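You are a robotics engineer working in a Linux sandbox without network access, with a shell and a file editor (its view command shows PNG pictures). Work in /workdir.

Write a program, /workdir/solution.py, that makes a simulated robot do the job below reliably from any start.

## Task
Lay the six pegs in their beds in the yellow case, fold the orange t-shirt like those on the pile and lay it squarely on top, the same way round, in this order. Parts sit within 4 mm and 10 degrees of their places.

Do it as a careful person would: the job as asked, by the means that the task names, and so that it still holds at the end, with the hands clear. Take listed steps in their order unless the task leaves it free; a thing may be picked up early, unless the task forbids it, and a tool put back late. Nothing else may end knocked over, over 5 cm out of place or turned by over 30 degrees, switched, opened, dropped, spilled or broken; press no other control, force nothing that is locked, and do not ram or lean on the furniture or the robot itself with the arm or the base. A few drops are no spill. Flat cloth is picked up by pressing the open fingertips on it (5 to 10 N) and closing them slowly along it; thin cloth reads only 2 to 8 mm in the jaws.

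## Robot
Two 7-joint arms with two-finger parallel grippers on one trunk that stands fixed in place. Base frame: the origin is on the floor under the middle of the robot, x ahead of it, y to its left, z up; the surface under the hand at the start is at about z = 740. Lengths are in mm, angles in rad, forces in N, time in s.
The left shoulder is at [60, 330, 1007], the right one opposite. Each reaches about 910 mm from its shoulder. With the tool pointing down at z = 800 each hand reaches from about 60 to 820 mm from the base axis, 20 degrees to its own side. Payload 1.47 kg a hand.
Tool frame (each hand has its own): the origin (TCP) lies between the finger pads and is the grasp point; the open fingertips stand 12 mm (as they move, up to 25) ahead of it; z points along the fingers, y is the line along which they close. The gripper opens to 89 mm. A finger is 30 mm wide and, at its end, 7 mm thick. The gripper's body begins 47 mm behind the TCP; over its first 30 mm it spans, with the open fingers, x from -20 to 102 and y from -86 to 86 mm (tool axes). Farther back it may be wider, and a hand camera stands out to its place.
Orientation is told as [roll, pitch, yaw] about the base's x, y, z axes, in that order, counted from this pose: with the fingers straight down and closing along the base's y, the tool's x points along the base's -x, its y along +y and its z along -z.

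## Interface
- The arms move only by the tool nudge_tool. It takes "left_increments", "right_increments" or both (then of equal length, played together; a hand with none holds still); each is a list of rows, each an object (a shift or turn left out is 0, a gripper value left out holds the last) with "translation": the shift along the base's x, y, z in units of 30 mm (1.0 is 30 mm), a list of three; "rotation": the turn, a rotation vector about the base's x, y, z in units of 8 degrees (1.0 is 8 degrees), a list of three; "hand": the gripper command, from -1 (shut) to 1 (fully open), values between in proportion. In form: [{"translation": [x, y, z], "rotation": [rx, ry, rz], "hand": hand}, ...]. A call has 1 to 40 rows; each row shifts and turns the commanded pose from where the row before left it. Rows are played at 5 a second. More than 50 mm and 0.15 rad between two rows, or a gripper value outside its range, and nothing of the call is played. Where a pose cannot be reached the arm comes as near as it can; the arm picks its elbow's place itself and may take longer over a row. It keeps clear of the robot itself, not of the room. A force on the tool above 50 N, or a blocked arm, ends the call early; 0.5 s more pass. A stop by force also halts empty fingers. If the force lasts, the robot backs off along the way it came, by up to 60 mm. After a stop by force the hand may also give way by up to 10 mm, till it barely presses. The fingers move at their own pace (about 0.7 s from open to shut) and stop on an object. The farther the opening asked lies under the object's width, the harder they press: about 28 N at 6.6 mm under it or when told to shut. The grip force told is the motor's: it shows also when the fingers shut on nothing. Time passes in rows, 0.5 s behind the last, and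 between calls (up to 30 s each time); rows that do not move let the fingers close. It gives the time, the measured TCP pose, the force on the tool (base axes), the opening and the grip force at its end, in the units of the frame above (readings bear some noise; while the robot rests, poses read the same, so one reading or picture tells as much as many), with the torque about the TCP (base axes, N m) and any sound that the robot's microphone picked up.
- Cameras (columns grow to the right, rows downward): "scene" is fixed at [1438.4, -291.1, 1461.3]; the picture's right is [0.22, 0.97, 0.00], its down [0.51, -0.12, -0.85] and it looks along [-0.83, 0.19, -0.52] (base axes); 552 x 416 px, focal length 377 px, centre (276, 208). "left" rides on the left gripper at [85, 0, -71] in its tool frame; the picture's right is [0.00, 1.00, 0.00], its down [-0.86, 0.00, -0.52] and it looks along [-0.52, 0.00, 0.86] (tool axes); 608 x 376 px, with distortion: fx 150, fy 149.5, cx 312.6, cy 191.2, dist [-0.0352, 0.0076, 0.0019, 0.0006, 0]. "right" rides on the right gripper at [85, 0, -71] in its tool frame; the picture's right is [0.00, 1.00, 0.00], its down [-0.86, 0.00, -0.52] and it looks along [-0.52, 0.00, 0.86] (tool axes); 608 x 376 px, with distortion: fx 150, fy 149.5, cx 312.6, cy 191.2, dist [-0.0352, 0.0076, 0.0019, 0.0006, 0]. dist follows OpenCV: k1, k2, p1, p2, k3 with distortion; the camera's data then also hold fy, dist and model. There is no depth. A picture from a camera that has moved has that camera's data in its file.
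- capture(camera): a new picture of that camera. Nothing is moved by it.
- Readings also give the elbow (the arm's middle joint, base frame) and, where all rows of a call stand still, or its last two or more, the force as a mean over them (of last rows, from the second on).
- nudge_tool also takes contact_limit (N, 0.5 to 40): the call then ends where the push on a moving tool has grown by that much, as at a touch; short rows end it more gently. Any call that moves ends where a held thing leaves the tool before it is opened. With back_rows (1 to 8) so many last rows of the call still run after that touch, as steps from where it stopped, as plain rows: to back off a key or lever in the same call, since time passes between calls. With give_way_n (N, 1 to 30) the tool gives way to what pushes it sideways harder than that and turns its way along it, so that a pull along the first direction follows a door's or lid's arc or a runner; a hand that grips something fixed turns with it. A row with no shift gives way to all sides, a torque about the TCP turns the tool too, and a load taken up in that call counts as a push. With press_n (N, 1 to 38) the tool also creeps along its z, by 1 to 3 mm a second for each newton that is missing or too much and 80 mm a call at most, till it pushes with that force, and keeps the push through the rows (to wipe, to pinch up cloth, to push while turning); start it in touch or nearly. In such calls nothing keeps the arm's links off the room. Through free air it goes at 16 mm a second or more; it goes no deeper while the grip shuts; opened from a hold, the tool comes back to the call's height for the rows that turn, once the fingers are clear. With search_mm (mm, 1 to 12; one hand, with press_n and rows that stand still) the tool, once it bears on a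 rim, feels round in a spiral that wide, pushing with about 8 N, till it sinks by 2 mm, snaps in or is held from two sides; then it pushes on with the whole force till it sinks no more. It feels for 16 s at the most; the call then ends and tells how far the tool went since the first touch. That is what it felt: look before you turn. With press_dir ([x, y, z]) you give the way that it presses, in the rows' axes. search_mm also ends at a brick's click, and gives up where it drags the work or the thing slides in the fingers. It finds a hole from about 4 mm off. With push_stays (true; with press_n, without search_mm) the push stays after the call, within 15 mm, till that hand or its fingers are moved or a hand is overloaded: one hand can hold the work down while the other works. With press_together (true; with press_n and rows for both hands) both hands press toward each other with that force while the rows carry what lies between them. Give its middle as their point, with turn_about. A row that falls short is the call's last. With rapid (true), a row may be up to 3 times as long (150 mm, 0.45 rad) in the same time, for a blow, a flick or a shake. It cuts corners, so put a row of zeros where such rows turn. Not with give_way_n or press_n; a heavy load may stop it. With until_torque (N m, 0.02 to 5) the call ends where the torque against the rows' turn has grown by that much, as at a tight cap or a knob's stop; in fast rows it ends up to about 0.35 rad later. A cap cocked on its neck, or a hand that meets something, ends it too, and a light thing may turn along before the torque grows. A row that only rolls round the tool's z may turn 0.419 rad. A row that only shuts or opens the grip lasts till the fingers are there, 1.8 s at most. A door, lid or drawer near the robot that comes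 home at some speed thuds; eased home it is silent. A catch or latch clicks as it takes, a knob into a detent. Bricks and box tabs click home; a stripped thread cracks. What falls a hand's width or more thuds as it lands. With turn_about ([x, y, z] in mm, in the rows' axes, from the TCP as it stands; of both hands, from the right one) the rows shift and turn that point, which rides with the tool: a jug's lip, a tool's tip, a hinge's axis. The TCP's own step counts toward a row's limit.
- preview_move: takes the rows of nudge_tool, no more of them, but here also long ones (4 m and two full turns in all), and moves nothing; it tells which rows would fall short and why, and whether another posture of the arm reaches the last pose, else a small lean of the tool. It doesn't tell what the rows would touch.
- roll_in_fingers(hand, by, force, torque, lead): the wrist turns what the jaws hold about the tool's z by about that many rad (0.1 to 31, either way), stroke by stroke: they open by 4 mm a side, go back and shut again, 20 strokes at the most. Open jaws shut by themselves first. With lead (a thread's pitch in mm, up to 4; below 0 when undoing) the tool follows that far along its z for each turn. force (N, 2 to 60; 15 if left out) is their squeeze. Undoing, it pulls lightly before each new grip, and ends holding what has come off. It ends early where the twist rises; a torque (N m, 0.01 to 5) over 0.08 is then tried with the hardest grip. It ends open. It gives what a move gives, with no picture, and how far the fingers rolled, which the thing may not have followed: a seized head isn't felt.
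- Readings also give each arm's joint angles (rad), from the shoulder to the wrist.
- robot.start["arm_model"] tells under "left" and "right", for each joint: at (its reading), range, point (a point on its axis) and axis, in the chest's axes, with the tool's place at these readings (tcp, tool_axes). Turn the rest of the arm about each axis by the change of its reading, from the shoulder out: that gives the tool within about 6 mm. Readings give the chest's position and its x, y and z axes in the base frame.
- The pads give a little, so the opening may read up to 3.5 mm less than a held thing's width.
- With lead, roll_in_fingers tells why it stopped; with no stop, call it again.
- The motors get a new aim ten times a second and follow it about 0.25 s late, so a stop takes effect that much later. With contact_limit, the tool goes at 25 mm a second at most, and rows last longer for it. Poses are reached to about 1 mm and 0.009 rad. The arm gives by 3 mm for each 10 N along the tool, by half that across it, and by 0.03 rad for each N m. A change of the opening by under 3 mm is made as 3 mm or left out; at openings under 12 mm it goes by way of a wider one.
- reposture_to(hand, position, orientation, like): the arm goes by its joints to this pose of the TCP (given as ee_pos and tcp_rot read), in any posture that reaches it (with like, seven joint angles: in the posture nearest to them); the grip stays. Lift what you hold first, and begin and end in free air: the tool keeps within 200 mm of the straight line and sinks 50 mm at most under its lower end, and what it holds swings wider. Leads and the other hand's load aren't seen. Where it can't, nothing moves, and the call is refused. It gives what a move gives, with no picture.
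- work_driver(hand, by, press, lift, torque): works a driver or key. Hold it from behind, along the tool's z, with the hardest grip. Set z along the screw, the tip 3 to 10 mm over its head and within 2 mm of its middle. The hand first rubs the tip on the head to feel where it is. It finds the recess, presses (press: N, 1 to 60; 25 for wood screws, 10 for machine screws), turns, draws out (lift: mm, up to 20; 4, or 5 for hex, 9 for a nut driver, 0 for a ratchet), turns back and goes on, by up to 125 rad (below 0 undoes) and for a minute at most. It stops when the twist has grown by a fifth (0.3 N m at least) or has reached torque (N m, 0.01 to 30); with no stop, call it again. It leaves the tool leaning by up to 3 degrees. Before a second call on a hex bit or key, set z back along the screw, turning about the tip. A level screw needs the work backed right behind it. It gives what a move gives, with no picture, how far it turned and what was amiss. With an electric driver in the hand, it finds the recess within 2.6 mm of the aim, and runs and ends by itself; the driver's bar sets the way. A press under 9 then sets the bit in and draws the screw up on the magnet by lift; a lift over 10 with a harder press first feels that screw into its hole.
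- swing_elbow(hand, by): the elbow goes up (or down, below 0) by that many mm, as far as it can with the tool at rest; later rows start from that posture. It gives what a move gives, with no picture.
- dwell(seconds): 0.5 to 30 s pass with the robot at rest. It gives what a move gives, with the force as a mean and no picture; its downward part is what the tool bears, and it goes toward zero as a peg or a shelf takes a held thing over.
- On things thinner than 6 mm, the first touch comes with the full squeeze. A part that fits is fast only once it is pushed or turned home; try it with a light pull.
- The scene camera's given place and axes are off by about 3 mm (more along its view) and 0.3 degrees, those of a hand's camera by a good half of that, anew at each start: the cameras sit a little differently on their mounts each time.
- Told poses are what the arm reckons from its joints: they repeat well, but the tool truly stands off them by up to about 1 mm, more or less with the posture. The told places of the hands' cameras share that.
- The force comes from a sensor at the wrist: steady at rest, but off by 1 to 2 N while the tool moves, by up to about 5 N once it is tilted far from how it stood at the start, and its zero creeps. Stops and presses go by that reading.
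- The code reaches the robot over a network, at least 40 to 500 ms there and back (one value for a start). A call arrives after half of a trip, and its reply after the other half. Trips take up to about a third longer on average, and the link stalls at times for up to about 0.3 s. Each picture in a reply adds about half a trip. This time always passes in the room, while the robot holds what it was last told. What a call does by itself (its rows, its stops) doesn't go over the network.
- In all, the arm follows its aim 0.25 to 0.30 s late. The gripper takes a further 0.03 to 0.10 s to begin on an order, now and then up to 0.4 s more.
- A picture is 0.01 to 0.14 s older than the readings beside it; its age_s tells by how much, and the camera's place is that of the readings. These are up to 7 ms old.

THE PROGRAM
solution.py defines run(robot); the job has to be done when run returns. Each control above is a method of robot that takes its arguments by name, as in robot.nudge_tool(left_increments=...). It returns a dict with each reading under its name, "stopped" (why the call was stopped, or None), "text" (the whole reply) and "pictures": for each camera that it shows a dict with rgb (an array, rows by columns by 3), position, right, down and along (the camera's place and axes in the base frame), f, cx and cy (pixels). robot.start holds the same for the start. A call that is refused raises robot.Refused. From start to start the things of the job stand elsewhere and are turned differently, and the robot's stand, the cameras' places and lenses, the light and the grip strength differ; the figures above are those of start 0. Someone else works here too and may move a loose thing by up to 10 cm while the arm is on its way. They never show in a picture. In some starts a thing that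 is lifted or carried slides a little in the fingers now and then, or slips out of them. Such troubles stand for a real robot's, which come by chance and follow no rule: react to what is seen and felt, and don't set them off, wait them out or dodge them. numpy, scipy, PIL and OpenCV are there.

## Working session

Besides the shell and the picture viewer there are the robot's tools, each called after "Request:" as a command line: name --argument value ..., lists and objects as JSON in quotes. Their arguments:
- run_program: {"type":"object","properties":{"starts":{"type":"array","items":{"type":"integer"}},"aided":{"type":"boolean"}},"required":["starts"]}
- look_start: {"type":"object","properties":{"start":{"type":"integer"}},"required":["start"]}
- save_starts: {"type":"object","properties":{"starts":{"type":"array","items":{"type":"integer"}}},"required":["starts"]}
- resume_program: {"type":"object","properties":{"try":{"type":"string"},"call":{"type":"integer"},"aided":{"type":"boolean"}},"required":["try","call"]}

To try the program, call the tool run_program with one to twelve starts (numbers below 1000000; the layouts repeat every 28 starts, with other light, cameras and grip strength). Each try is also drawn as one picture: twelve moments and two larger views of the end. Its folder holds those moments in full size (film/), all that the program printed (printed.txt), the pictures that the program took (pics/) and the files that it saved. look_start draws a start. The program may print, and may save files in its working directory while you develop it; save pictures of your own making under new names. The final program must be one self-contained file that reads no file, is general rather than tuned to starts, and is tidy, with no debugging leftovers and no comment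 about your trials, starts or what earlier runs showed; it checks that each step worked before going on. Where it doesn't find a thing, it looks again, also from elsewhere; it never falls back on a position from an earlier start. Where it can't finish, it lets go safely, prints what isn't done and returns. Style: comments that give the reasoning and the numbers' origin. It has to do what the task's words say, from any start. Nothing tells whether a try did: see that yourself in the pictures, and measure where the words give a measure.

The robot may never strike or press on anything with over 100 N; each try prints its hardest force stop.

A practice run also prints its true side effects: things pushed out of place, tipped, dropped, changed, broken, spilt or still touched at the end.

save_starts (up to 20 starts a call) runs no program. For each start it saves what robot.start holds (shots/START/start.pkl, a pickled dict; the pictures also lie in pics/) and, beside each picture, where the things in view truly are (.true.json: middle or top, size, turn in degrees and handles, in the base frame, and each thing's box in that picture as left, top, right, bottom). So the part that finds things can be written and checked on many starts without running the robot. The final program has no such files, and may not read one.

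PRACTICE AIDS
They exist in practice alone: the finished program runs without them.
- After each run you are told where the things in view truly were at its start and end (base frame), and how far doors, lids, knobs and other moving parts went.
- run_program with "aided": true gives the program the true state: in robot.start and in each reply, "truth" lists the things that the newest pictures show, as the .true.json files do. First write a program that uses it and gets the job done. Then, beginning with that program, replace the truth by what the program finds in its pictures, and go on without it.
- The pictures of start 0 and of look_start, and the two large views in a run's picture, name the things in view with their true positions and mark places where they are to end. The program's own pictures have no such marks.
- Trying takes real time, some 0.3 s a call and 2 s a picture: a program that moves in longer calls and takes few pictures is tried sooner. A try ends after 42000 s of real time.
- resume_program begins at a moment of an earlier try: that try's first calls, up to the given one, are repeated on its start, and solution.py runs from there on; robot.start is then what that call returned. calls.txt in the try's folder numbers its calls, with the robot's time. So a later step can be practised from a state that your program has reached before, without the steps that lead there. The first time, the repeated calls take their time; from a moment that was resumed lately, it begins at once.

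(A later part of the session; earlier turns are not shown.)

View /workdir/tmp/a.png

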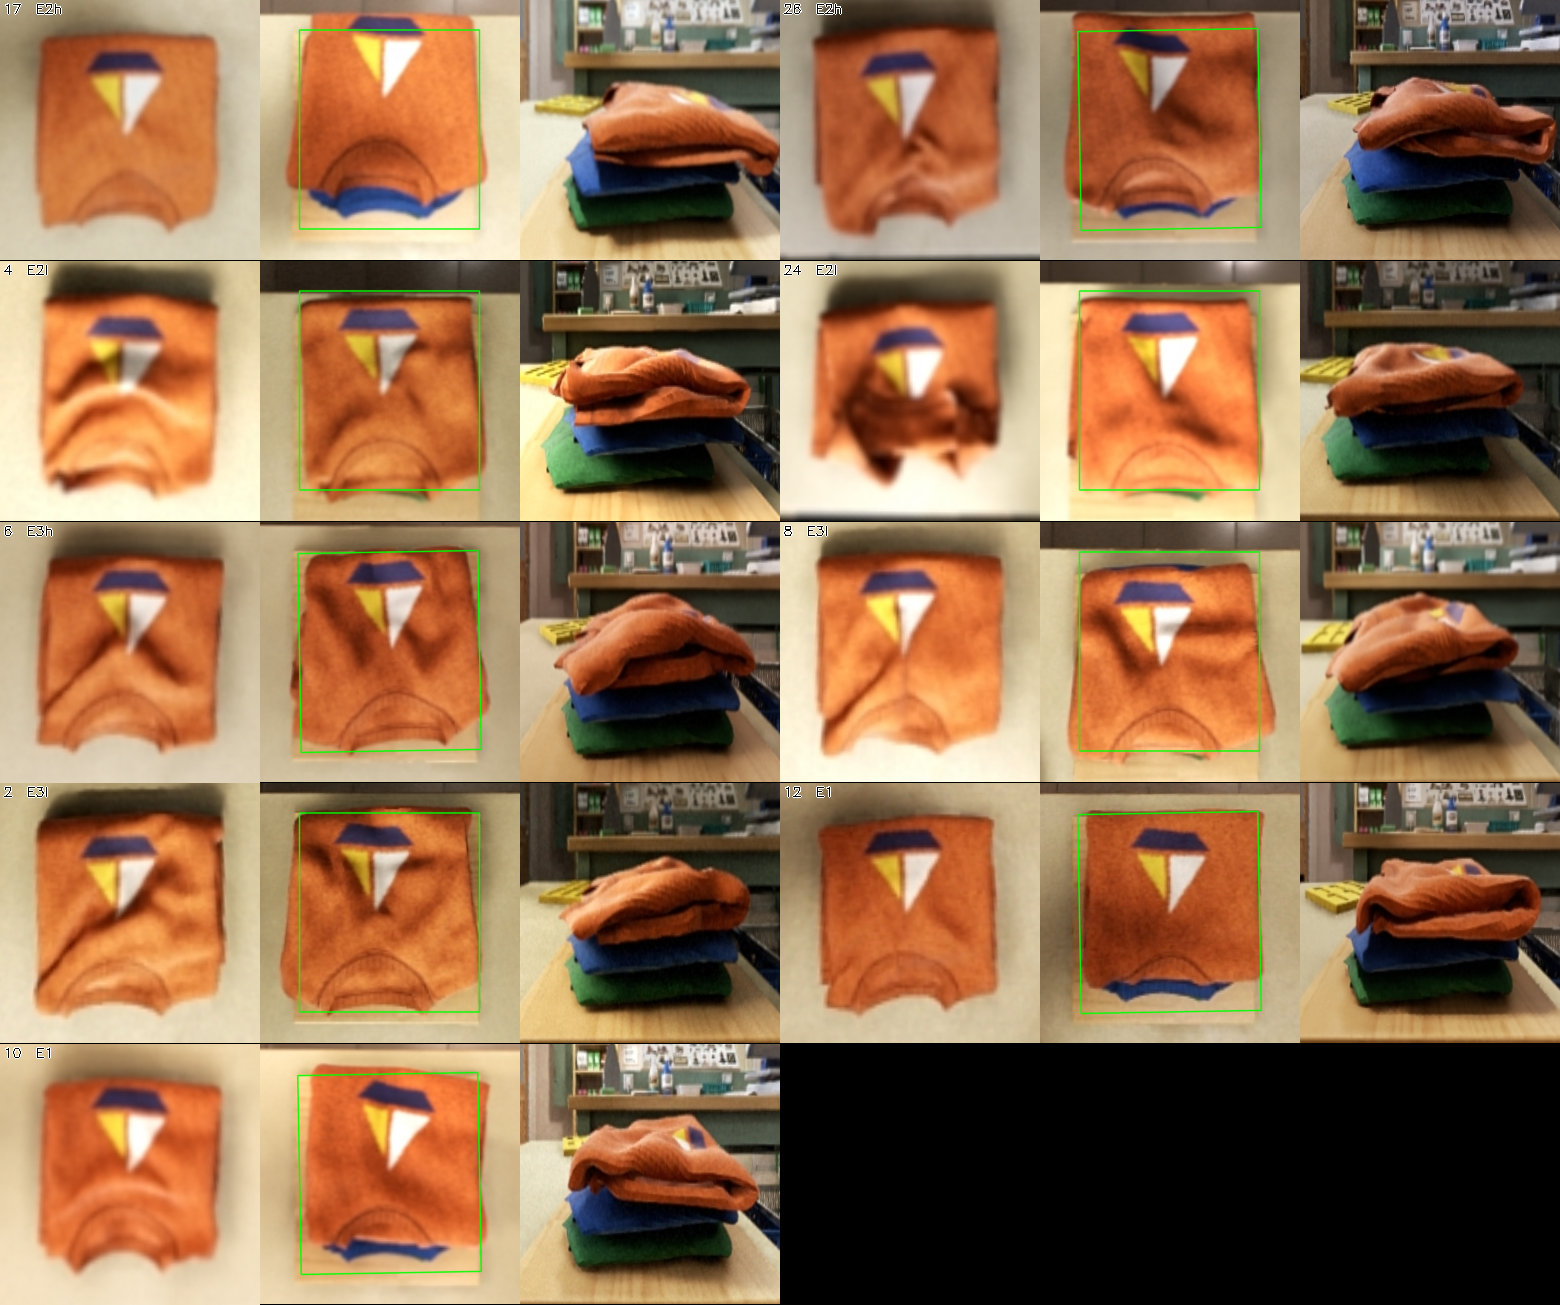

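```bash
cd /workdir && wc -l dev/src/*.py dev/x_s3.py && cat dev/src/10_rig.py dev/src/20_see.py
```

```text
  198 dev/src/10_rig.py
  203 dev/src/20_see.py
  264 dev/src/30_pegs.py
  231 dev/src/40_site.py
  272 dev/src/50_spread.py
   61 dev/src/60_fold.py
  106 dev/x_s3.py
 1335 total
"""Lay six pegs in their case, then fold the T-shirt and lay it on the pile.

Lengths are in mm, angles in degrees, and places in the robot's base frame.
A hand's place is always that of its shut fingertips.
"""
import cv2
import numpy as np
from scipy import ndimage
from scipy.spatial.transform import Rotation

TABLE = 740.0
SIDE = {'left': 1, 'right': -1}
OTHER = {'left': 'right', 'right': 'left'}
OPEN = 89.0
TIP = 25.0      # the shut fingertips stand this far ahead of the TCP
UP = np.array([0.0, 0.0, 1.0])
CAMERA = np.array([85.0, 0.0, -71.0])   # a hand's camera in the tool's frame


class Setback(Exception):
    """A step did not work; the text says how."""


def vec(*parts):
    return np.hstack(parts).astype(float)


def norm(v):
    return float(np.linalg.norm(v))


def heading(angle):
    """Level unit vector at this angle from the base's x."""
    return vec(np.cos(np.radians(angle)), np.sin(np.radians(angle)), 0)


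def bearing(v):
    return float(np.degrees(np.arctan2(v[1], v[0])))


def nearest_turn(angle, to, period=360):
    """The angle that is the same as this one and lies nearest to another."""
    return to + (angle - to + period / 2) % period - period / 2


# ---------------------------------------------------------------- moving

def tool(yaw, lean=(0, 0)):
    """Axes of a tool that is turned by yaw and then leant.

    The lean is a level vector: it tells where the fingers point, and its
    length by how many degrees. The camera is on the left at yaw -90, ahead at
    -180 and on the right at -270; the wrist's stops lie around 0 and -360.
    """
    swing = Rotation.from_rotvec(np.radians([lean[1], -lean[0], 0]))
    twist = Rotation.from_euler('z', yaw, degrees=True)
    return (swing * twist).as_matrix() @ np.diag([-1.0, 1.0, -1.0])


def yaw_and_lean(axes, near=-180):
    """The inverse of tool(), as one vector."""
    z = axes[:, 2]
    lean = z[:2] * np.degrees(np.arctan2(norm(z[:2]), -z[2])) / max(norm(z[:2]), 1e-9)
    return vec(nearest_turn(bearing((tool(-180, lean).T @ axes)[[0, 1], 0] * [1, -1]) - 180, near), lean)


def shoulder(hand):
    return vec(60, 330 * SIDE[hand], 1007)


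def reaches(hand, tip, axes):
    """Whether the arm gets there, with 12 mm to spare.

    From the arm's model: the last joint's bend lies 272 mm behind the tips,
    the wrist's centre 76 mm beside that, and it gets 640 mm from the shoulder.
    """
    z = axes[:, 2]
    bend = tip - 272 * z - shoulder(hand)
    beside = bend - z * (bend @ z)
    return norm(bend - 76 * beside / norm(beside)) < 628


def within_reach(hand, tip, axes, most=80):
    """These axes, leant away from the shoulder as far as the reach demands."""
    hinge = np.cross(-UP, heading(bearing(tip - shoulder(hand))))
    for angle in np.radians(np.arange(most)):
        leant = Rotation.from_rotvec(hinge * angle).as_matrix() @ axes
        if reaches(hand, tip, leant):
            break
    return leant


def leg(hand, start, tip, axes, count):
    """Poses (tip, yaw, lean) in even steps from a start; None keeps what was.

    As it is the yaw and the lean that change evenly, no turn passes the wrist's stop.
    """
    tip = start[:3] if tip is None else tip
    if axes is None:
        return np.linspace(start, vec(tip, start[3:]), count + 1)
    poses = np.linspace(start, vec(tip, yaw_and_lean(within_reach(hand, tip, axes))), count + 1)
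    for row, pose in enumerate(poses[:-1]):
        pose[3:] = yaw_and_lean(within_reach(hand, pose[:3], tool(pose[3], pose[4:]), 1 + 3 * row), pose[3])
    return poses


class Rig:
    """The robot, with its last readings."""

    def __init__(self, robot):
        self.robot = robot
        self.state = robot.start
        self.mount = {hand: np.zeros(3) for hand in SIDE}

    def axes(self, hand):
        turn = Rotation.from_euler('xyz', self.state[hand + '_tcp_rot'])
        return turn.as_matrix() @ tool(0)

    def tip(self, hand):
        return vec(self.state[hand + '_ee_pos']) + TIP * self.axes(hand)[:, 2]

    def attitude(self, hand):
        """Yaw and lean; the last joint tells on which side of the wrist's stop the hand is."""
        return yaw_and_lean(self.axes(hand), SIDE[hand] * np.degrees(self.state[hand + '_joint angles'][6]) - 180)

    def opening(self, hand):
        return self.state[hand + '_grip_width']

    def force(self, hand):
        return vec(self.state[hand + '_contact_force'])

    def look(self, camera):
        data = self.robot.capture(camera=camera)['pictures'][camera]
        return Picture(data, self.opening(camera), self.mount[camera]) if camera in SIDE else Picture(data)

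    def play(self, rows, **options):
        """Play rows for one hand or both; False if the call was stopped."""
        for first in range(0, len(next(iter(rows.values()))), 40):
            self.state = self.robot.nudge_tool(
                **{hand + '_increments': r[first:first + 40] for hand, r in rows.items()}, **options)
            if self.state['stopped']:
                return False
        return True

    def move(self, ways, step=40, **options):
        """Move hands together along waypoints (tip, axes, opening); None keeps what was."""
        starts = {hand: vec(self.tip(hand), self.attitude(hand)) for hand in ways}
        rows = {hand: [] for hand in ways}
        for stage in zip(*ways.values()):
            count, excess = 1, 1
            for _ in range(5):
                count = int(np.ceil(count * max(excess, 1) - 1e-6))
                legs = [leg(hand, starts[hand], tip, axes, count) for hand, (tip, axes, _) in zip(ways, stage)]
                # A row may turn by 8.6 degrees; yaw and lean add up at the worst.
                excess = max(max(norm(d[:3]) / step, (abs(d[3]) + norm(d[4:])) / 8)
                             for poses in legs for d in np.diff(poses, axis=0))
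                if excess < 1.001:
                    break
            for hand, poses, (_, _, opening) in zip(ways, legs, stage):
                starts[hand] = poses[-1]
                for a, b in zip(poses, poses[1:]):
                    was, will = tool(a[3], a[4:]), tool(b[3], b[4:])
                    shift = b[:3] - a[:3] - TIP * (will[:, 2] - was[:, 2])
                    turn = np.degrees(Rotation.from_matrix(will @ was.T).as_rotvec())
                    row = {'translation': (shift / 30).tolist(), 'rotation': (turn / 8).tolist()}
                    if opening is not None:
                        row['hand'] = 2 * opening / OPEN - 1
                    rows[hand].append(row)
        return self.play(rows, **options)

    def hover(self, hand, tip, axes, splay=20):
        """Go to a pose in free air with the elbow splayed outward, away from the other arm.

        Rows leave the elbow to drift. Here the first joint turns outward and the third
        back by as much; the pose itself decides the others, so rough angles do.
        """
        axes = within_reach(hand, tip, axes)
        inward = -SIDE[hand] * bearing(tip - shoulder(hand))
        like = [inward - splay, 30, splay, 90, 0, 60, SIDE[hand] * (yaw_and_lean(axes)[0] + 180) + inward]
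        try:
            self.state = self.robot.reposture_to(
                hand=hand, position=(tip - TIP * axes[:, 2]).tolist(), like=np.radians(like).tolist(),
                orientation=Rotation.from_matrix(axes @ tool(0).T).as_euler('xyz').tolist())
        except self.robot.Refused:
            self.go(hand, tip, axes)

    def go(self, hand, tip=None, axes=None, opening=None, **options):
        return self.move({hand: [(tip, axes, opening)]}, **options)

    def grip(self, hands, opening, **options):
        """Open or shut the fingers on the spot."""
        return self.play({hand: [{'hand': 2 * opening / OPEN - 1}] for hand in hands}, **options)

    def touch_down(self, hand, lowest):
        """Sink till the hand feels something; tells whether it did."""
        return not self.go(hand, vec(self.tip(hand)[:2], lowest), step=5, contact_limit=3)


# ---------------------------------------------------------------- seeing

class Picture:
    """A picture with its camera; the mount is that camera's error in the tool's axes."""

    def __init__(self, data, opening=None, mount=(0, 0, 0)):
        self.data = data
        self.rgb = np.asarray(data['rgb'], np.float32)
        self.position = vec(data['position'])
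        self.axes = np.array([data['right'], data['down'], data['along']], float)
        self.focal = vec(data['f'], data.get('fy', data['f']))
        self.centre = vec(data['cx'], data['cy'])
        self.dist = vec(data.get('dist', np.zeros(5)))
        self.hidden = np.zeros(self.rgb.shape[:2], np.uint8)
        if opening is not None:
            tool_axes = self.axes.T @ np.array([[0, 1, 0], [-0.856, 0, -0.517], [-0.517, 0, 0.856]])
            tcp = self.position - tool_axes @ CAMERA
            self.position += tool_axes @ mount
            self.hide_gripper(tcp, tool_axes, opening)

    def hide_gripper(self, tcp, axes, opening):
        """Mark what a hand's camera shows of its own gripper, with 2.5 mm to spare."""
        self.hidden[292:] = 1
        lead = np.interp(opening, (35, 50, 70, OPEN), (TIP, 23, 18.5, 12.5))
        # Depth behind the tips, half width and outer face of a finger and of its linkage.
        for parts in (((-2.5, 14, 10), (35, 17.5, 17)), ((30, 17.5, 17), (60, 17.5, 36))):
            for side in (-1, 1):
                corners = [(x, side * (opening / 2 + y), lead - back)
                           for back, half, outer in parts for x in (-half, half) for y in (-2.5, outer)]
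                hull = cv2.convexHull(self.pixels(tcp + corners @ axes.T).astype(np.int32))
                cv2.fillConvexPoly(self.hidden, hull, 1)

    def pixels(self, points):
        seen = (points - self.position) @ self.axes.T
        x, y = (seen[..., i] / np.maximum(seen[..., 2], 1.0) for i in (0, 1))
        k1, k2, p1, p2, k3 = self.dist
        r2 = x * x + y * y
        radial = 1 + r2 * (k1 + r2 * (k2 + r2 * k3))
        bent = np.stack([x * radial + 2 * p1 * x * y + p2 * (r2 + 2 * x * x),
                         y * radial + 2 * p2 * x * y + p1 * (r2 + 2 * y * y)], axis=-1)
        return np.clip(self.centre + self.focal * bent, -9, 9999)

    def sample(self, image, points):
        """The image's values at a 2-D array of places; NaN where they are not seen."""
        u, v = np.moveaxis(self.pixels(points).astype(np.float32), -1, 0)
        values = cv2.remap(np.asarray(image, np.float32), u, v, cv2.INTER_LINEAR, borderMode=cv2.BORDER_REPLICATE)
        values[cv2.remap(self.hidden, u, v, cv2.INTER_NEAREST, borderValue=1) > 0] = np.nan
        return values

    def warmth(self):
        """Red less blue. Being linear, it keeps a blurred edge in its place."""
        return (self.rgb[..., 0] - self.rgb[..., 2]) / 200

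    def blueness(self):
        r, g, b = np.moveaxis(self.rgb, -1, 0)
        return (b - np.maximum(r, 0.8 * g)) / (b + r + 30)

    def yellowness(self):
        r, g, b = np.moveaxis(self.rgb, -1, 0)
        return (np.minimum(r, g) - b) / (np.maximum(r, g) + 30) - np.maximum(r - 1.3 * g, 0) / (r + 30)

    def redness(self):
        return (self.rgb[..., 0] - self.rgb[..., 1]) / (self.rgb[..., 0] + 30)

    def whiteness(self):
        """In any light, white has more blue than the table, wood and the floor have."""
        blue = self.rgb[..., 2] - 0.7 * self.rgb[..., 1]
        return blue / np.percentile(blue, 95)

    def orangeness(self):
        """Above 0 on the shirt: the limit on green lies halfway between it and wood, in any light."""
        r, g, _ = np.moveaxis(self.rgb, -1, 0)
        return 0.38 + 0.0015 * r - (g + 3) / (r + 3)


def grown(mask, size):
    return cv2.dilate(mask.astype(np.uint8), np.ones((size, size), np.uint8)) > 0


class Grid:
    """A level raster over the table: rows go along x, columns along y."""

    def __init__(self, low, high, pitch):
        self.low, self.pitch = vec(low), pitch
        self.xy = np.stack(np.meshgrid(*(np.arange(a, b, pitch) for a, b in zip(low, high)),
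                                       indexing='ij'), axis=-1).astype(float)
        self.shape = self.xy.shape[:2]

    def view(self, picture, image, z):
        """The image as if all that it shows lay at the height z."""
        return picture.sample(image, np.dstack([self.xy, np.full(self.shape, z)]))

    def draw(self, *polygons):
        mask = np.zeros(self.shape, np.uint8)
        for polygon in polygons:
            cells = (np.asarray(polygon)[:, 1::-1] - self.low[::-1]) / self.pitch
            cv2.fillPoly(mask, [np.round(cells * 8).astype(np.int32)], 1, shift=3)
        return mask > 0


def placed(points, pose):
    """Points of a thing's own frame, for a thing at the pose (x, y, yaw)."""
    return pose[:2] + np.asarray(points, float) @ np.array([heading(pose[2])[:2], heading(pose[2] + 90)[:2]])


def local(points, pose):
    """Places as seen from a pose: the inverse of placed()."""
    return placed(np.asarray(points, float) - pose[:2], vec(0, 0, -pose[2]))


def box(length, width):
    return np.array([[-1, -1], [1, -1], [1, 1], [-1, 1]]) * [length / 2, width / 2]


def find_boxes(grid, score, size, margin, count, yaws=range(0, 180, 6), hollow=False):
    """Poses of boxes of this size, or of their rims, that score higher than the band round them.

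    Gives up to count pairs (contrast, pose), the best first. The weakest side
    of the band counts most, so that a strip of something larger is no match.
    Places without a score (NaN) are left out, up to half of the box.
    """
    reach = grid.pitch * np.ceil((norm(size) / 2 + 1.5 * margin) / grid.pitch)
    stamp = Grid([-reach] * 2, [reach + 0.1] * 2, grid.pitch)
    known = np.dstack([np.nan_to_num(score), ~np.isnan(score)]).astype(np.float32)
    contrasts = []
    for yaw in yaws:
        pose = vec(0, 0, yaw)
        inner = stamp.draw(placed(box(*(vec(size) - 3)), pose))
        if hollow:
            inner &= ~stamp.draw(placed(box(*(vec(size) - 2 * margin)), pose))
        band = stamp.draw(placed(box(*(vec(size) + 2 * margin)), pose))
        band &= ~stamp.draw(placed(box(*size), pose))
        left = stamp.xy @ heading(yaw + 90)[:2] > 0
        sums = [cv2.filter2D(known, -1, (m / m.sum()).astype(np.float32), borderType=cv2.BORDER_CONSTANT)
                for m in (inner, band & left, band & ~left)]
        means = [both[..., 0] / np.maximum(both[..., 1], 0.5) for both in sums]
        contrasts.append(means[0] - 0.75 * np.maximum(*means[1:]) - 0.25 * np.minimum(*means[1:]))
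    best, best_yaw = np.max(contrasts, axis=0), vec(*yaws)[np.argmax(contrasts, axis=0)]
    border = int(min(size) / 2 / grid.pitch)
    best = np.pad(best[border:-border, border:-border], border, constant_values=-1)
    found = []
    for _ in range(count):
        cell = np.unravel_index(np.argmax(best), best.shape)
        found.append((best[cell], vec(grid.xy[cell], best_yaw[cell])))
        best[grid.draw(placed(box(*(1.7 * vec(size))), found[-1][1]))] = -1
    return found


def edge(normal, points):
    """Rows (u, v, normal's u, normal's v) of points on one side of an outline."""
    points = np.array(list(points), float)
    return np.column_stack([points, np.tile(normal, (len(points), 1))])


def box_edges(length, width, corner):
    """The sides of a box, without its rounded corners."""
    along, across = (np.arange(corner - half, half - corner, 3) for half in (length / 2, width / 2))
    return np.vstack([edge((s, 0), ((s * length / 2, v) for v in across)) for s in (1, -1)]
                     + [edge((0, s), ((u, s * width / 2) for u in along)) for s in (1, -1)])


def fit_prism(picture, score, edges, bottom, top, pose, searches):
    """Fit an upright prism's silhouette to the places where the score falls.

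    Each of the searches is how far to either side an edge is looked for. Length
    and width are left free, so that blur or a camera that is a little higher
    than told do not shift the result. Gives the pose, the two apparent scales
    and the share of the visible outline that has an edge (1 mm off counts half).
    """
    points, normals = edges[:, :2], edges[:, 2:]
    half = np.abs(points).max(axis=0)
    pose, swell, share = vec(pose), np.zeros(2), 0.0
    for search in searches:
        p = placed(points * (1 + swell / half), pose)
        n = placed(normals, vec(0, 0, pose[2]))
        # Where a side faces the camera, its foot bounds the silhouette.
        z = np.where(np.sum(n * (picture.position[:2] - p), axis=1) > 0, bottom, top)
        offsets = np.arange(-search - 1, search + 1.01, 0.25)
        line = p[:, None] + offsets[:, None] * n[:, None]
        values = picture.sample(score, np.dstack([line, np.broadcast_to(z[:, None], line.shape[:2])]))
        seen = ~np.isnan(values).any(axis=1)
        if seen.sum() < 12:
            return pose, 1 + swell / half, 0.0
        fall = np.maximum(values[seen, :-8] - values[seen, 8:], 0)
        peak = fall.max(axis=1)
        crest = np.maximum(fall - 0.7 * peak[:, None], 0) + 1e-9
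        miss = crest @ offsets[4:-4] / crest.sum(axis=1)
        turning = points[:, 0] * normals[:, 1] - points[:, 1] * normals[:, 0]
        slopes = np.column_stack([n, turning / 50, points * normals / half])[seen]
        strength = np.clip(peak / (np.percentile(peak, 60) + 1e-9), 0, 1) ** 2
        stiffness = np.diag([0.02, 0.02, 0.02, 0.5, 0.5])
        change, spread = np.zeros(5), 2.0 * search
        for _ in range(7):
            weight = strength / (1 + ((miss - slopes @ change) / spread) ** 2)
            change = np.linalg.solve(slopes.T * weight @ slopes + stiffness,
                                     slopes.T * weight @ miss - stiffness @ vec(0, 0, 0, swell))
            spread = max(spread / 2, 0.25 * search)
        pose += vec(change[:2], np.degrees(change[2] / 50))
        swell += change[3:]
        share = np.mean((peak > 0.04) / (1 + (miss - slopes @ change) ** 2))
    return pose, 1 + swell / half, share
```

```bash
cd /workdir && cat dev/src/40_site.py
```

```text
# ---------------------------------------------------------------- the folding place

# Sizes along x and along y, as measured in rectified pictures.
BASKET_SIZE, BASKET_RIM = (242, 320), TABLE + 90
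BOARD_SIZE, BOARD_TOP = (250, 220), TABLE + 6
PILE_SIZE, PILE_TOP = (182, 164), TABLE + 47


def look_from(rig, hand, place, axes, opening=OPEN):
    """A picture with the hand's camera at this place."""
    rig.go(hand, place - axes @ (CAMERA - vec(0, 0, TIP)), axes, opening)
    return rig.look(hand)


def look_over(rig, hand, spot, height=420):
    """A picture from above; with this lean the camera sees 30 degrees ahead and behind."""
    return look_from(rig, hand, vec(spot[:2], TABLE + height), tool(-180, (12, 0)))


def search(rig, hand, spot, locate, height=420):
    """Look for something from above a spot, then from other places."""
    for shift in ((0, 0), (-70, 90), (60, -70), (-50, -120), (40, 140)):
        try:
            return locate(look_over(rig, hand, spot[:2] + shift, height))
        except Setback as setback:
            missing = setback
    raise missing


def largest_patch(mask):
    """The largest connected part of a mask, with its holes filled."""
    outlines, _ = cv2.findContours(mask.astype(np.uint8), cv2.RETR_EXTERNAL, cv2.CHAIN_APPROX_NONE)
    patch = np.zeros(mask.shape, np.uint8)
    if outlines:
        cv2.drawContours(patch, [max(outlines, key=cv2.contourArea)], 0, 1, cv2.FILLED)
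    return patch > 0


class Cloth:
    """The shirt as a picture from above shows it round a spot, taken to lie at the height z."""

    def __init__(self, picture, spot, z):
        self.grid = Grid(spot[:2] - 350, spot[:2] + 350, 2)
        orange = self.grid.view(picture, picture.orangeness(), z)
        self.patch = largest_patch(orange > 0)
        self.points = self.grid.xy[self.patch]
        if 4 * len(self.points) < 90 ** 2:
            raise Setback('the shirt is not in view')
        self.middle = self.points.mean(axis=0)
        # The print on the chest covers 2500 square mm; an eighth of it tells which side is up.
        self.shows_print = 4 * np.sum(self.patch & (orange < -0.1)) > 300

    def match(self, outline):
        """The best pose for an outline, and what the two then share as a part of what either covers."""
        patch, middle = self.patch[::2, ::2].astype(np.float32), outline.mean(axis=0)
        stamp, fits = Grid((-300, -300), (301, 301), 4), []
        for yaw in range(-24, 25, 3):
            mask = stamp.draw(placed(outline - middle, vec(0, 0, yaw))).astype(np.float32)
            shared = cv2.filter2D(patch, -1, mask, borderType=cv2.BORDER_CONSTANT)
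            cell = np.unravel_index(np.argmax(shared), shared.shape)
            fits.append((vec(placed([-middle], vec(self.grid.xy[::2, ::2][cell], yaw))[0], yaw),
                         shared[cell] / (mask.sum() + patch.sum() - shared[cell])))
        return max(fits, key=lambda fit: fit[1])

    def corner(self, score):
        """Where to pinch the corner that scores highest: amid the cloth within 30 mm of it."""
        return self.points[np.linalg.norm(self.points - self.points[np.argmax(score)], axis=1) < 30].mean(axis=0)

    def corners(self, pose, *directions):
        return [self.corner(local(self.points, pose) @ direction) for direction in directions]

    def extent(self, pose, axis, low=-999, high=999):
        """From where to where the cloth reaches along one of a pose's axes, between two marks on the other."""
        points = local(self.points, pose)
        band = points[(points[:, 1 - axis] > low) & (points[:, 1 - axis] < high), axis]
        if not len(band):
            raise Setback('the shirt does not lie as it should')
        return np.percentile(band, [0.3, 99.7])

    def centred(self, pose, first, last):
        """The pose with its axis midway between the cloth's sides, as they run between two marks."""
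        marks = np.arange(first, last, 10)
        slope, shift = np.polyfit(marks, [self.extent(pose, 1, v - 5, v + 5).mean() for v in marks], 1)
        return vec(placed([(0, shift)], pose)[0], pose[2] + np.degrees(slope))

    def as_packet(self):
        """The middle and the size of the folded shirt."""
        pose = self.centred(vec(self.middle, 0), -50, 60)
        ends, sides = self.extent(pose, 0), self.extent(pose, 1)
        return vec(placed([(ends.mean(), sides.mean())], pose)[0], pose[2]), vec(np.ptp(ends), np.ptp(sides))


def locate_basket(picture, near):
    grid = Grid(near[:2] - [240, 280], near[:2] + [240, 280], 4)
    (_, pose), = find_boxes(grid, grid.view(picture, picture.whiteness(), BASKET_RIM), BASKET_SIZE, 14, 1,
                            range(-21, 22, 3), hollow=True)
    pose, _, share = fit_prism(picture, picture.whiteness(), box_edges(*BASKET_SIZE, 35), BASKET_RIM, BASKET_RIM,
                               pose, [9, 6, 4, 4])
    if share < 0.55:
        raise Setback('the basket is not in view')
    return pose


def locate_pile(picture):
    """The pose of the top shirt's outline; its collar is toward the robot."""
    grid = Grid((400, -850), (980, 250), 4)
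    score = np.clip(picture.blueness() * 3, 0, 1)
    (contrast, pose), = find_boxes(grid, grid.view(picture, score, PILE_TOP - 5), PILE_SIZE, 20, 1, range(-30, 31, 3))
    if contrast < 0.7:
        raise Setback('the pile is not in view')
    return fit_prism(picture, score, box_edges(*PILE_SIZE, 25), PILE_TOP - 14, PILE_TOP - 8, pose, [9, 6, 4, 4])[0]


def locate_board(picture, near):
    """The board is redder than the table. The pile on it leads to it, or else the folded shirt on the pile."""
    try:
        pile = locate_pile(picture)
    except Setback:
        pile, _ = Cloth(picture, near, PILE_TOP + 12).as_packet()
    covered = grown((picture.orangeness() > 0) | (picture.redness() < -0.1), 3)
    pose, _, share = fit_prism(picture, np.where(covered, np.nan, 4 * picture.redness()), box_edges(*BOARD_SIZE, 8),
                               TABLE, BOARD_TOP, pile - [7, 0, 0], [20, 14, 9, 4, 4])
    if share < 0.25:
        raise Setback("the pile's board is not in view")
    return pose


def shove_basket(rig, basket, axis, by):
    """Push the basket along x by its near wall or along y by its left one. Both open fingers keep it square."""
    way = np.sign(by) * np.eye(2)[axis]
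    # At the height of the fingers the wall stands 10 mm inside the rim's edge; they are 30 mm wide.
    touch = placed([(vec(BASKET_SIZE) / 2 - 5) * [axis - 1, axis]], basket)[0] - 15 * way
    start, z = touch - 22 * way, BASKET_RIM - 40
    rig.hover('right', vec(start, TABLE + 200), tool(-180 + 90 * axis))
    rig.go('right', vec(start, BASKET_RIM + 10), opening=OPEN)
    if rig.go('right', vec(start, z), step=5, contact_limit=5):
        rig.move({'right': [(vec(touch + far * way, z), None, None) for far in (0, abs(by), abs(by) - 10)]}, step=12)
    rig.go('right', vec(rig.tip('right')[:2], TABLE + 200))


def drag(rig, start, end, yaw, toward, opening, press):
    """Press the right hand's fingertips down and draw them along; if need be they lean, but only toward that way."""
    def axes(tip):
        leant = [tool(yaw, angle * vec(toward)) for angle in range(30)]
        return next((a for a in leant if reaches('right', tip, a)), leant[-1])

    rig.hover('right', start + 200 * UP, axes(start))
    rig.move({'right': [(start + above * UP, axes(start), opening) for above in (70, 18, 6)]})
    # The push lasts for one call only. Easing in and out keeps the top shirt from sliding.
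    count = int(np.clip(norm(end - start) / 12, 6, 31))
    shares = vec(np.zeros(8), (1 - np.cos(np.linspace(0, np.pi, count + 1))) / 2)
    tips = start + shares[:, None] * (end - start)
    rig.move({'right': [(tip + 6 * UP, axes(tip), None) for tip in tips]}, press_n=press, press_dir=[0, 0, -1])
    rise(rig, ['right'])


def push_board(rig, board, goal):
    """Push the board's edge along y with both open fingers, which squares it.

    They stand as near to the robot as they can and still straddle its middle.
    """
    side = np.sign(board[1] - goal[1])
    # Open tips are 24 mm wide, and stand 12.5 mm behind the shut ones.
    start, end = (vec(placed([(-22, side * (BOARD_SIZE[1] / 2 + 12 + gap))], pose)[0], TABLE - 12.5)
                  for pose, gap in ((board, 10 + 0.8 * abs(board[2] - goal[2])), (goal, 0)))
    drag(rig, start, end, goal[2] - 180 + 90 * side, (0, side), OPEN, 4)


def tow_board(rig, board, y):
    """Tow the board to the right by its margin, for where its left edge is out of reach."""
    start = vec(placed([(0, 2 - BOARD_SIZE[1] / 2)], board)[0], BOARD_TOP)
    drag(rig, start, start + [0, y - board[1], 0], board[2] - 270, (1, 0), 0, 10)


class Site:
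    """Where the shirt is folded: between the basket and the case, with the hem near the robot."""

    def __init__(self, rig, case):
        self.board = search(rig, 'right', vec(640, -480), locate_pile)
        self.board_home = self.find_board(rig)
        self.basket = self.board - [275, 0, 0]
        self.basket_home = self.find_basket(rig)
        # The sleeves reach 200 mm to each side, and the diagonal 250 to the right.
        case_edge = placed(box(*CASE_SIZE), case)[:, 1].min()
        self.y = min(case_edge - 200, self.board[1] + BOARD_SIZE[1] / 2 + 265)
        # The board has to pass behind the folded shirt, which is 195 mm long.
        self.hem = self.board[0] - BOARD_SIZE[0] / 2 - 238
        self.basket_aside = vec(self.basket[0], min(self.basket[1], self.y - 228 - BASKET_SIZE[1] / 2))

    def spot(self, x, y=0):
        return vec(self.hem + x, self.y + y)

    def is_free(self, points):
        """Whether a hand can come down at these places: on the bare table, or well inside the basket."""
        on_table = np.abs(np.asarray(points) - self.spot(190, -10)) < (240, 225)
        in_basket = np.abs(local(points, self.basket)) < vec(BASKET_SIZE) / 2 - 55
        return on_table.all(axis=1) | in_basket.all(axis=1)

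    def find_basket(self, rig):
        self.basket = search(rig, 'right', self.basket, lambda picture: locate_basket(picture, self.basket))
        return self.basket

    def find_board(self, rig):
        self.board = search(rig, 'right', self.board - [30, 0, 0], lambda picture: locate_board(picture, self.board), 300)
        return self.board

    def move_basket(self, rig, goal):
        for _ in range(4):
            way = goal[:2] - self.find_basket(rig)[:2]
            axis = int(np.argmax(np.abs(way) - [8, 0]))
            if abs(way[axis]) < 20 - 8 * axis:
                return
            shove_basket(rig, self.basket, axis, way[axis])
            self.basket = self.basket + way[axis] * np.eye(3)[axis]
        raise Setback('the basket does not go to its place')

    def move_board(self, rig, goal):
        for _ in range(4):
            board = self.find_board(rig)
            if abs(goal[1] - board[1]) < 15 and abs(goal[2] - board[2]) < 6:
                return
            # The right hand reaches the board's left edge only when that is right of y = -160.
            if goal[1] < board[1] and board[1] > -250:
                tow_board(rig, board, -275)
                self.board = vec(board[0], -275, board[2])
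            else:
                push_board(rig, board, goal)
                self.board = vec(board[0], goal[1:])
        raise Setback("the pile's board does not go to its place")
```

```bash
cd /workdir && cat dev/src/50_spread.py
```

```text
# ---------------------------------------------------------------- handling cloth

def facing(hand, angle):
    """Axes with the jaws shutting along x, leant toward the other hand, the camera outside."""
    return tool(-180 + 90 * SIDE[hand], (0, -SIDE[hand] * angle))


def holds_cloth(rig, hand):
    return 0.5 < rig.opening(hand) < 20


def carry(rig, ways, step=40):
    """Move hands that hold the shirt."""
    if not rig.move(ways, step) or not all(holds_cloth(rig, hand) for hand in ways):
        raise Setback('the shirt slipped out of the fingers')


def rise(rig, hands=SIDE, height=TABLE + 190):
    """Go straight up; a call that ends as the fingers come free is taken up again."""
    for _ in range(3):
        low = [hand for hand in hands if rig.tip(hand)[2] < height - 10]
        if low:
            rig.move({hand: [(vec(rig.tip(hand)[:2], height), rig.axes(hand), None)] for hand in low})


def stand_back(rig, site, hands=SIDE):
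    rise(rig, hands)
    for hand in hands:
        spot = vec(site.spot(130, 300 * SIDE[hand]), TABLE + 280)
        if norm(spot - rig.tip(hand)) > 10:
            rig.hover(hand, spot, tool(-180))


def view_shirt(rig, site, z=TABLE + 5):
    stand_back(rig, site)
    picture = look_over(rig, 'left', site.spot(185))
    stand_back(rig, site)
    return Cloth(picture, site.spot(200), z)


def let_go(rig, aways, opening=28):
    """Open a little while rising, then draw the fingers away, so that no cloth comes along."""
    rig.move({hand: [(rig.tip(hand) + vec(vec(away) * share, up), rig.axes(hand), opening)
                     for share, up in ((0, 2), (0, 4), (0, 6), (1, 30), (1, 55))] for hand, away in aways.items()})


def hover_over(rig, places):
    for hand, (spot, axes) in places.items():
        rig.hover(hand, vec(spot, TABLE + 190), axes)


def pinch(rig, places, opening=36, floor=TABLE):
    """Pinch up flat cloth; the places are a spot and axes for each hand. Tells whether all caught it."""
    empty = list(places)
    for press, heights in ((6, (60, 18, 6)), (9, (18, 18, 6))):
        ways = {}
        for hand in empty:
            spot, axes = places[hand]
            axes = within_reach(hand, vec(spot, floor), axes)
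            corner = abs(axes[2, 0]) * 15 + abs(axes[2, 1]) * (opening / 2 + 7)
            ways[hand] = [(vec(spot, floor + corner + above), axes, opening) for above in heights]
        rig.move(ways)
        rig.play({hand: [{'translation': [0, 0, 0]}] * 3 + [{'hand': -1}] for hand in empty}, press_n=press)
        empty = [hand for hand in places if not holds_cloth(rig, hand)]
        if not empty:
            return True
    let_go(rig, {hand: (0, 0) for hand in places})
    return False


def take_hold(rig, places, opening=36, floor=TABLE):
    hover_over(rig, places)
    if not pinch(rig, places, opening, floor):
        raise Setback('the fingers did not catch the cloth')


def put_down(rig, site):
    """After a setback: lay what the hands still hold across the near half of the site."""
    holders = [hand for hand in SIDE if holds_cloth(rig, hand)]
    for hand in holders[:-1]:
        let_go(rig, {hand: (0, 25 * SIDE[hand])})
    stand_back(rig, site, [hand for hand in SIDE if hand not in holders[-1:]])
    for hand in holders[-1:]:
        rise(rig, [hand], TABLE + 400)
        rig.move({hand: [(vec(site.spot(80, SIDE[hand] * y), TABLE + z), facing(hand, 0), None)
                         for y, z in ((-60, 430), (0, 200), (150, 25))]})
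        let_go(rig, {hand: (0, 20 * SIDE[hand])})
    stand_back(rig, site)


# ---------------------------------------------------------------- spreading the shirt

def mirrored(half):
    return np.vstack([half, np.array(half)[::-1] * [1, -1]])


# The shirt's outlines (along x, along y) as rectified pictures show them after it was laid out by
# its hem, by its sleeves, and by a sleeve on the right and the hem's opposite corner on the left.
FLAT = mirrored([(0, 143), (223, 143), (222, 178), (312, 186), (353, 118), (388, 48), (370, 0)])
BY_SLEEVES = mirrored([(0, 143), (190, 143), (250, 205), (280, 205), (268, 0)])
BY_DIAGONAL = np.array([(0, 205), (-20, 0), (10, -185), (-20, -210), (-135, -165), (-215, -110),
                        (-275, 110), (-190, 125), (-175, 95)])
HANGING = TABLE + 590   # the shirt hangs 450 mm at most, and a hand has to pass below it


def lift_by_tip(rig, site, cloth, toward):
    """Lift the shirt with the right hand by the corner that sticks out farthest, favouring one way."""
    out, free = cloth.points - cloth.middle, site.is_free(cloth.points)
    if not free.any():
        raise Setback('the shirt lies where no hand can take it')
    tip = cloth.corner(np.where(free, np.linalg.norm(out, axis=1) + out @ toward, -999))
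    # The camera's side of the hand is over the shirt, where no wall of the basket can be.
    axes = tool(np.clip(nearest_turn(bearing(cloth.middle - tip) - 180, -180), -300, -60))
    take_hold(rig, {'right': (tip, axes)}, floor=TABLE + 4)
    carry(rig, {'right': [(vec(tip + share * (cloth.middle - tip), TABLE + height), axes, None)
                          for share, height in ((0.1, 50), (1, 200), (1, 530))]}, 30)


def find_lowest(rig, hand, top):
    """The lowest tip of the shirt that hangs from the top, carved out of three side views.

    Of two tips that hang about as low, it is the one nearer to this hand.
    """
    grid = Grid(top[:2] - 120, top[:2] + 120, 4)
    points = np.array([np.column_stack([grid.xy.reshape(-1, 2), np.full(grid.xy.size // 2, z)])
                       for z in np.arange(TABLE + 40, top[2] - 120, 4)])
    votes, level = np.zeros(points.shape[:2], int), top[2] - 400
    for number, (shift, distance) in enumerate(((0, 260), (150, 200), (-130, 200))):
        place = vec(top[0] + shift, top[1] + SIDE[hand] * distance, max(level, BASKET_RIM + 70))
        picture = look_from(rig, hand, place, facing(hand, 75))
        seen = picture.sample(picture.orangeness(), points)
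        votes += np.where(np.isnan(seen), 0, np.where(seen > 0, 1, -9))
        # One view tells no depth, so at first the shirt is taken to hang straight down.
        solid = votes > 1 if number else (votes > 0) & (np.abs(points[..., 1] - top[1]) < 6)
        parts, count = ndimage.label(solid.reshape(-1, *grid.shape))
        if not count:
            raise Setback('the hanging shirt is not in view')
        cloth = points[(parts == np.argmax(np.bincount(parts.ravel())[1:]) + 1).reshape(votes.shape)]
        level = cloth[:, 2].min()
    height = cloth[:, 2] - 0.3 * SIDE[hand] * cloth[:, 1]
    tip = cloth[height < height.min() + 8]
    return vec(tip[:, :2].mean(axis=0), tip[:, 2].min())


def take_lowest(rig, site, taker):
    """Take the lowest tip of the shirt that hangs from the other hand; gives the length between the hands."""
    holder, axes = OTHER[taker], facing(taker, 75)
    carry(rig, {holder: [(vec(site.spot(160), HANGING), facing(holder, 55), None)]})
    # The next tip may hang only 55 mm behind this one, so the fingers go deeper only after a miss.
    for past in (22, 35, 50):
        lowest = find_lowest(rig, taker, rig.tip(holder))
        tip = lowest + 8 * UP + past * axes[:, 2] * [1, 1, 0.3]
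        rig.move({taker: [(tip - 110 * axes[:, 2], axes, 70), (tip, None, None)]})
        rig.grip([taker], 0)
        if holds_cloth(rig, taker):
            return HANGING - lowest[2]
        rig.go(taker, tip - 110 * axes[:, 2], opening=70)
    raise Setback('the lowest tip was not caught')


def hold_apart(rig, site, apart, height, angle):
    carry(rig, {hand: [(vec(site.spot(160, SIDE[hand] * apart / 2), height), facing(hand, angle), None)]
                for hand in SIDE})


def lay(rig, middle, way, apart, drop):
    """Lay the shirt out by drawing it over the table along x while the hands sink.

    The hands end so far apart at this middle. They get there going away from
    the robot (way 1) or toward it, with a drop of cloth behind them.
    """
    start, top = middle - [way * (drop + 20), 0], TABLE + drop + 40
    stations = (start, top), (start, top - 30), ((start + middle) / 2, TABLE + drop / 2 + 12), (middle, TABLE + 16)
    axes = {hand: tool(nearest_turn(-90, rig.attitude(hand)[0], 180)) for hand in SIDE}
    carry(rig, {hand: [(vec(spot + [0, SIDE[hand] * apart / 2], z), axes[hand], None) for spot, z in stations]
                for hand in SIDE}, 35)
    let_go(rig, {hand: (22 * way, 0) for hand in SIDE})


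def lay_by_diagonal(rig, site, cloth, toward):
    """Hung from any corner, the shirt's lowest point is the opposite corner, over 400 mm below."""
    lift_by_tip(rig, site, cloth, toward)
    for turn, taker in enumerate(('left', 'right', 'left')):
        length = take_lowest(rig, site, taker)
        if length > 395 or turn == 2:
            break
        # The first hold was no corner. That hand lets go from beside the other, so the shirt does not fall far.
        holder = OTHER[taker]
        hold_apart(rig, site, 170, HANGING - 90, 55)
        rig.grip([holder], 70)
        rig.go(holder, vec(site.spot(160, SIDE[holder] * 300), HANGING - 170), facing(holder, 65))
    apart = min(length - 25, 400)
    hold_apart(rig, site, apart - 20, TABLE + 330, 10)
    lay(rig, site.spot(340, -12), 1, apart, 260)


def lift_by_corners(rig, site, corners, drop, apart):
    """Pinch two corners and lift them over the rest, so that nothing is dragged."""
    right, left = sorted(corners, key=lambda spot: spot[1])
    line, here, half = bearing(left - right), (left + right) / 2, norm(left - right) / 2 - 5
    yaw = nearest_turn(line, -170, 180)
    take_hold(rig, {'left': (left, tool(yaw)), 'right': (right, tool(yaw))})
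    ways = {hand: [] for hand in SIDE}
    for share, height, turn in ((0.05, 30, 0), (0.6, 0.45 * drop, 0), (0.9, 0.85 * drop, 0.3), (1, drop + 40, 1)):
        aside = (half + turn * (apart / 2 - half)) * heading(line + turn * (90 - line))[:2]
        for hand in SIDE:
            ways[hand].append((vec(here + share * (site.spot(230) - here) + SIDE[hand] * aside, TABLE + height),
                               tool(yaw + turn * (90 - line)), None))
    carry(rig, ways)


def lay_by_sleeves(rig, site, sleeves):
    """The body then hangs square below the sleeves, with only the collar tipped over."""
    lift_by_corners(rig, site, sleeves, 310, 365)
    lay(rig, site.spot(325), 1, 375, 305)


def lay_by_hem(rig, site, corners):
    """The hem has to be just taut, so the hands part till it pulls and then give back 14 mm."""
    lift_by_corners(rig, site, corners, 385, 250)
    rig.go('left', rig.tip('right') + [0, 300, 0], step=5, contact_limit=3)
    lay(rig, site.spot(20), -1, norm(rig.tip('left') - rig.tip('right')) - 14, 375)


def find_shirt(rig, site):
    try:
        cloth = view_shirt(rig, site)
        if cloth.middle[1] > site.y - 228:
            return cloth
    except Setback:
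        pass
    return search(rig, 'right', site.basket, lambda picture: Cloth(picture, site.basket, TABLE + 8))


def spread(rig, site):
    """Lay the shirt flat and face down, with its hem near the robot; gives it and its pose.

    Each lift by two corners leaves an outline in which the next two can be
    told: first a diagonal, then the sleeves, last the hem.
    """
    fresh_starts, hem_lifts = 0, 0
    for _ in range(SPREAD_TRIES):
        try:
            cloth = find_shirt(rig, site)
            outline, pose, share = max(((outline, *cloth.match(outline)) for outline in
                                        (FLAT, BY_SLEEVES, BY_DIAGONAL, BY_DIAGONAL * [1, -1])), key=lambda fit: fit[2])
            square = share > 0.78 and (outline is FLAT or outline is BY_SLEEVES)
            side = 1 if outline is BY_DIAGONAL else -1
            hem = cloth.corners(pose, (-1, 1), (-1, -1))
            sleeves = cloth.corners(pose, *(((0.3, 1), (0.3, -1)) if square else ((0.2, -side), (-1, 0.7 * side))))
            whole_hem = square and norm(hem[0] - hem[1]) > 235 and site.is_free(hem).all()
            if square and cloth.shows_print:
                # Two hands cannot swap left and right, so the right hand starts again at the left sleeve.
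                lay_by_diagonal(rig, site, cloth, vec(1, 3))
            elif whole_hem and outline is FLAT and share > 0.9:
                return cloth, cloth.centred(pose, 20, 200)
            elif whole_hem and hem_lifts % 3 < 2:
                hem_lifts += 1
                lay_by_hem(rig, site, hem)
            elif share > 0.73 and norm(sleeves[0] - sleeves[1]) > 280 and site.is_free(sleeves).all():
                hem_lifts = 0
                lay_by_sleeves(rig, site, sleeves)
            else:
                fresh_starts += 1
                hem_lifts = 0
                lay_by_diagonal(rig, site, cloth, 0.5 * heading((90, -90, -90, 180)[fresh_starts % 4])[:2])
        except Setback as setback:
            print('Trying again:', setback)
            put_down(rig, site)
    raise Setback('the shirt could not be spread out')
```

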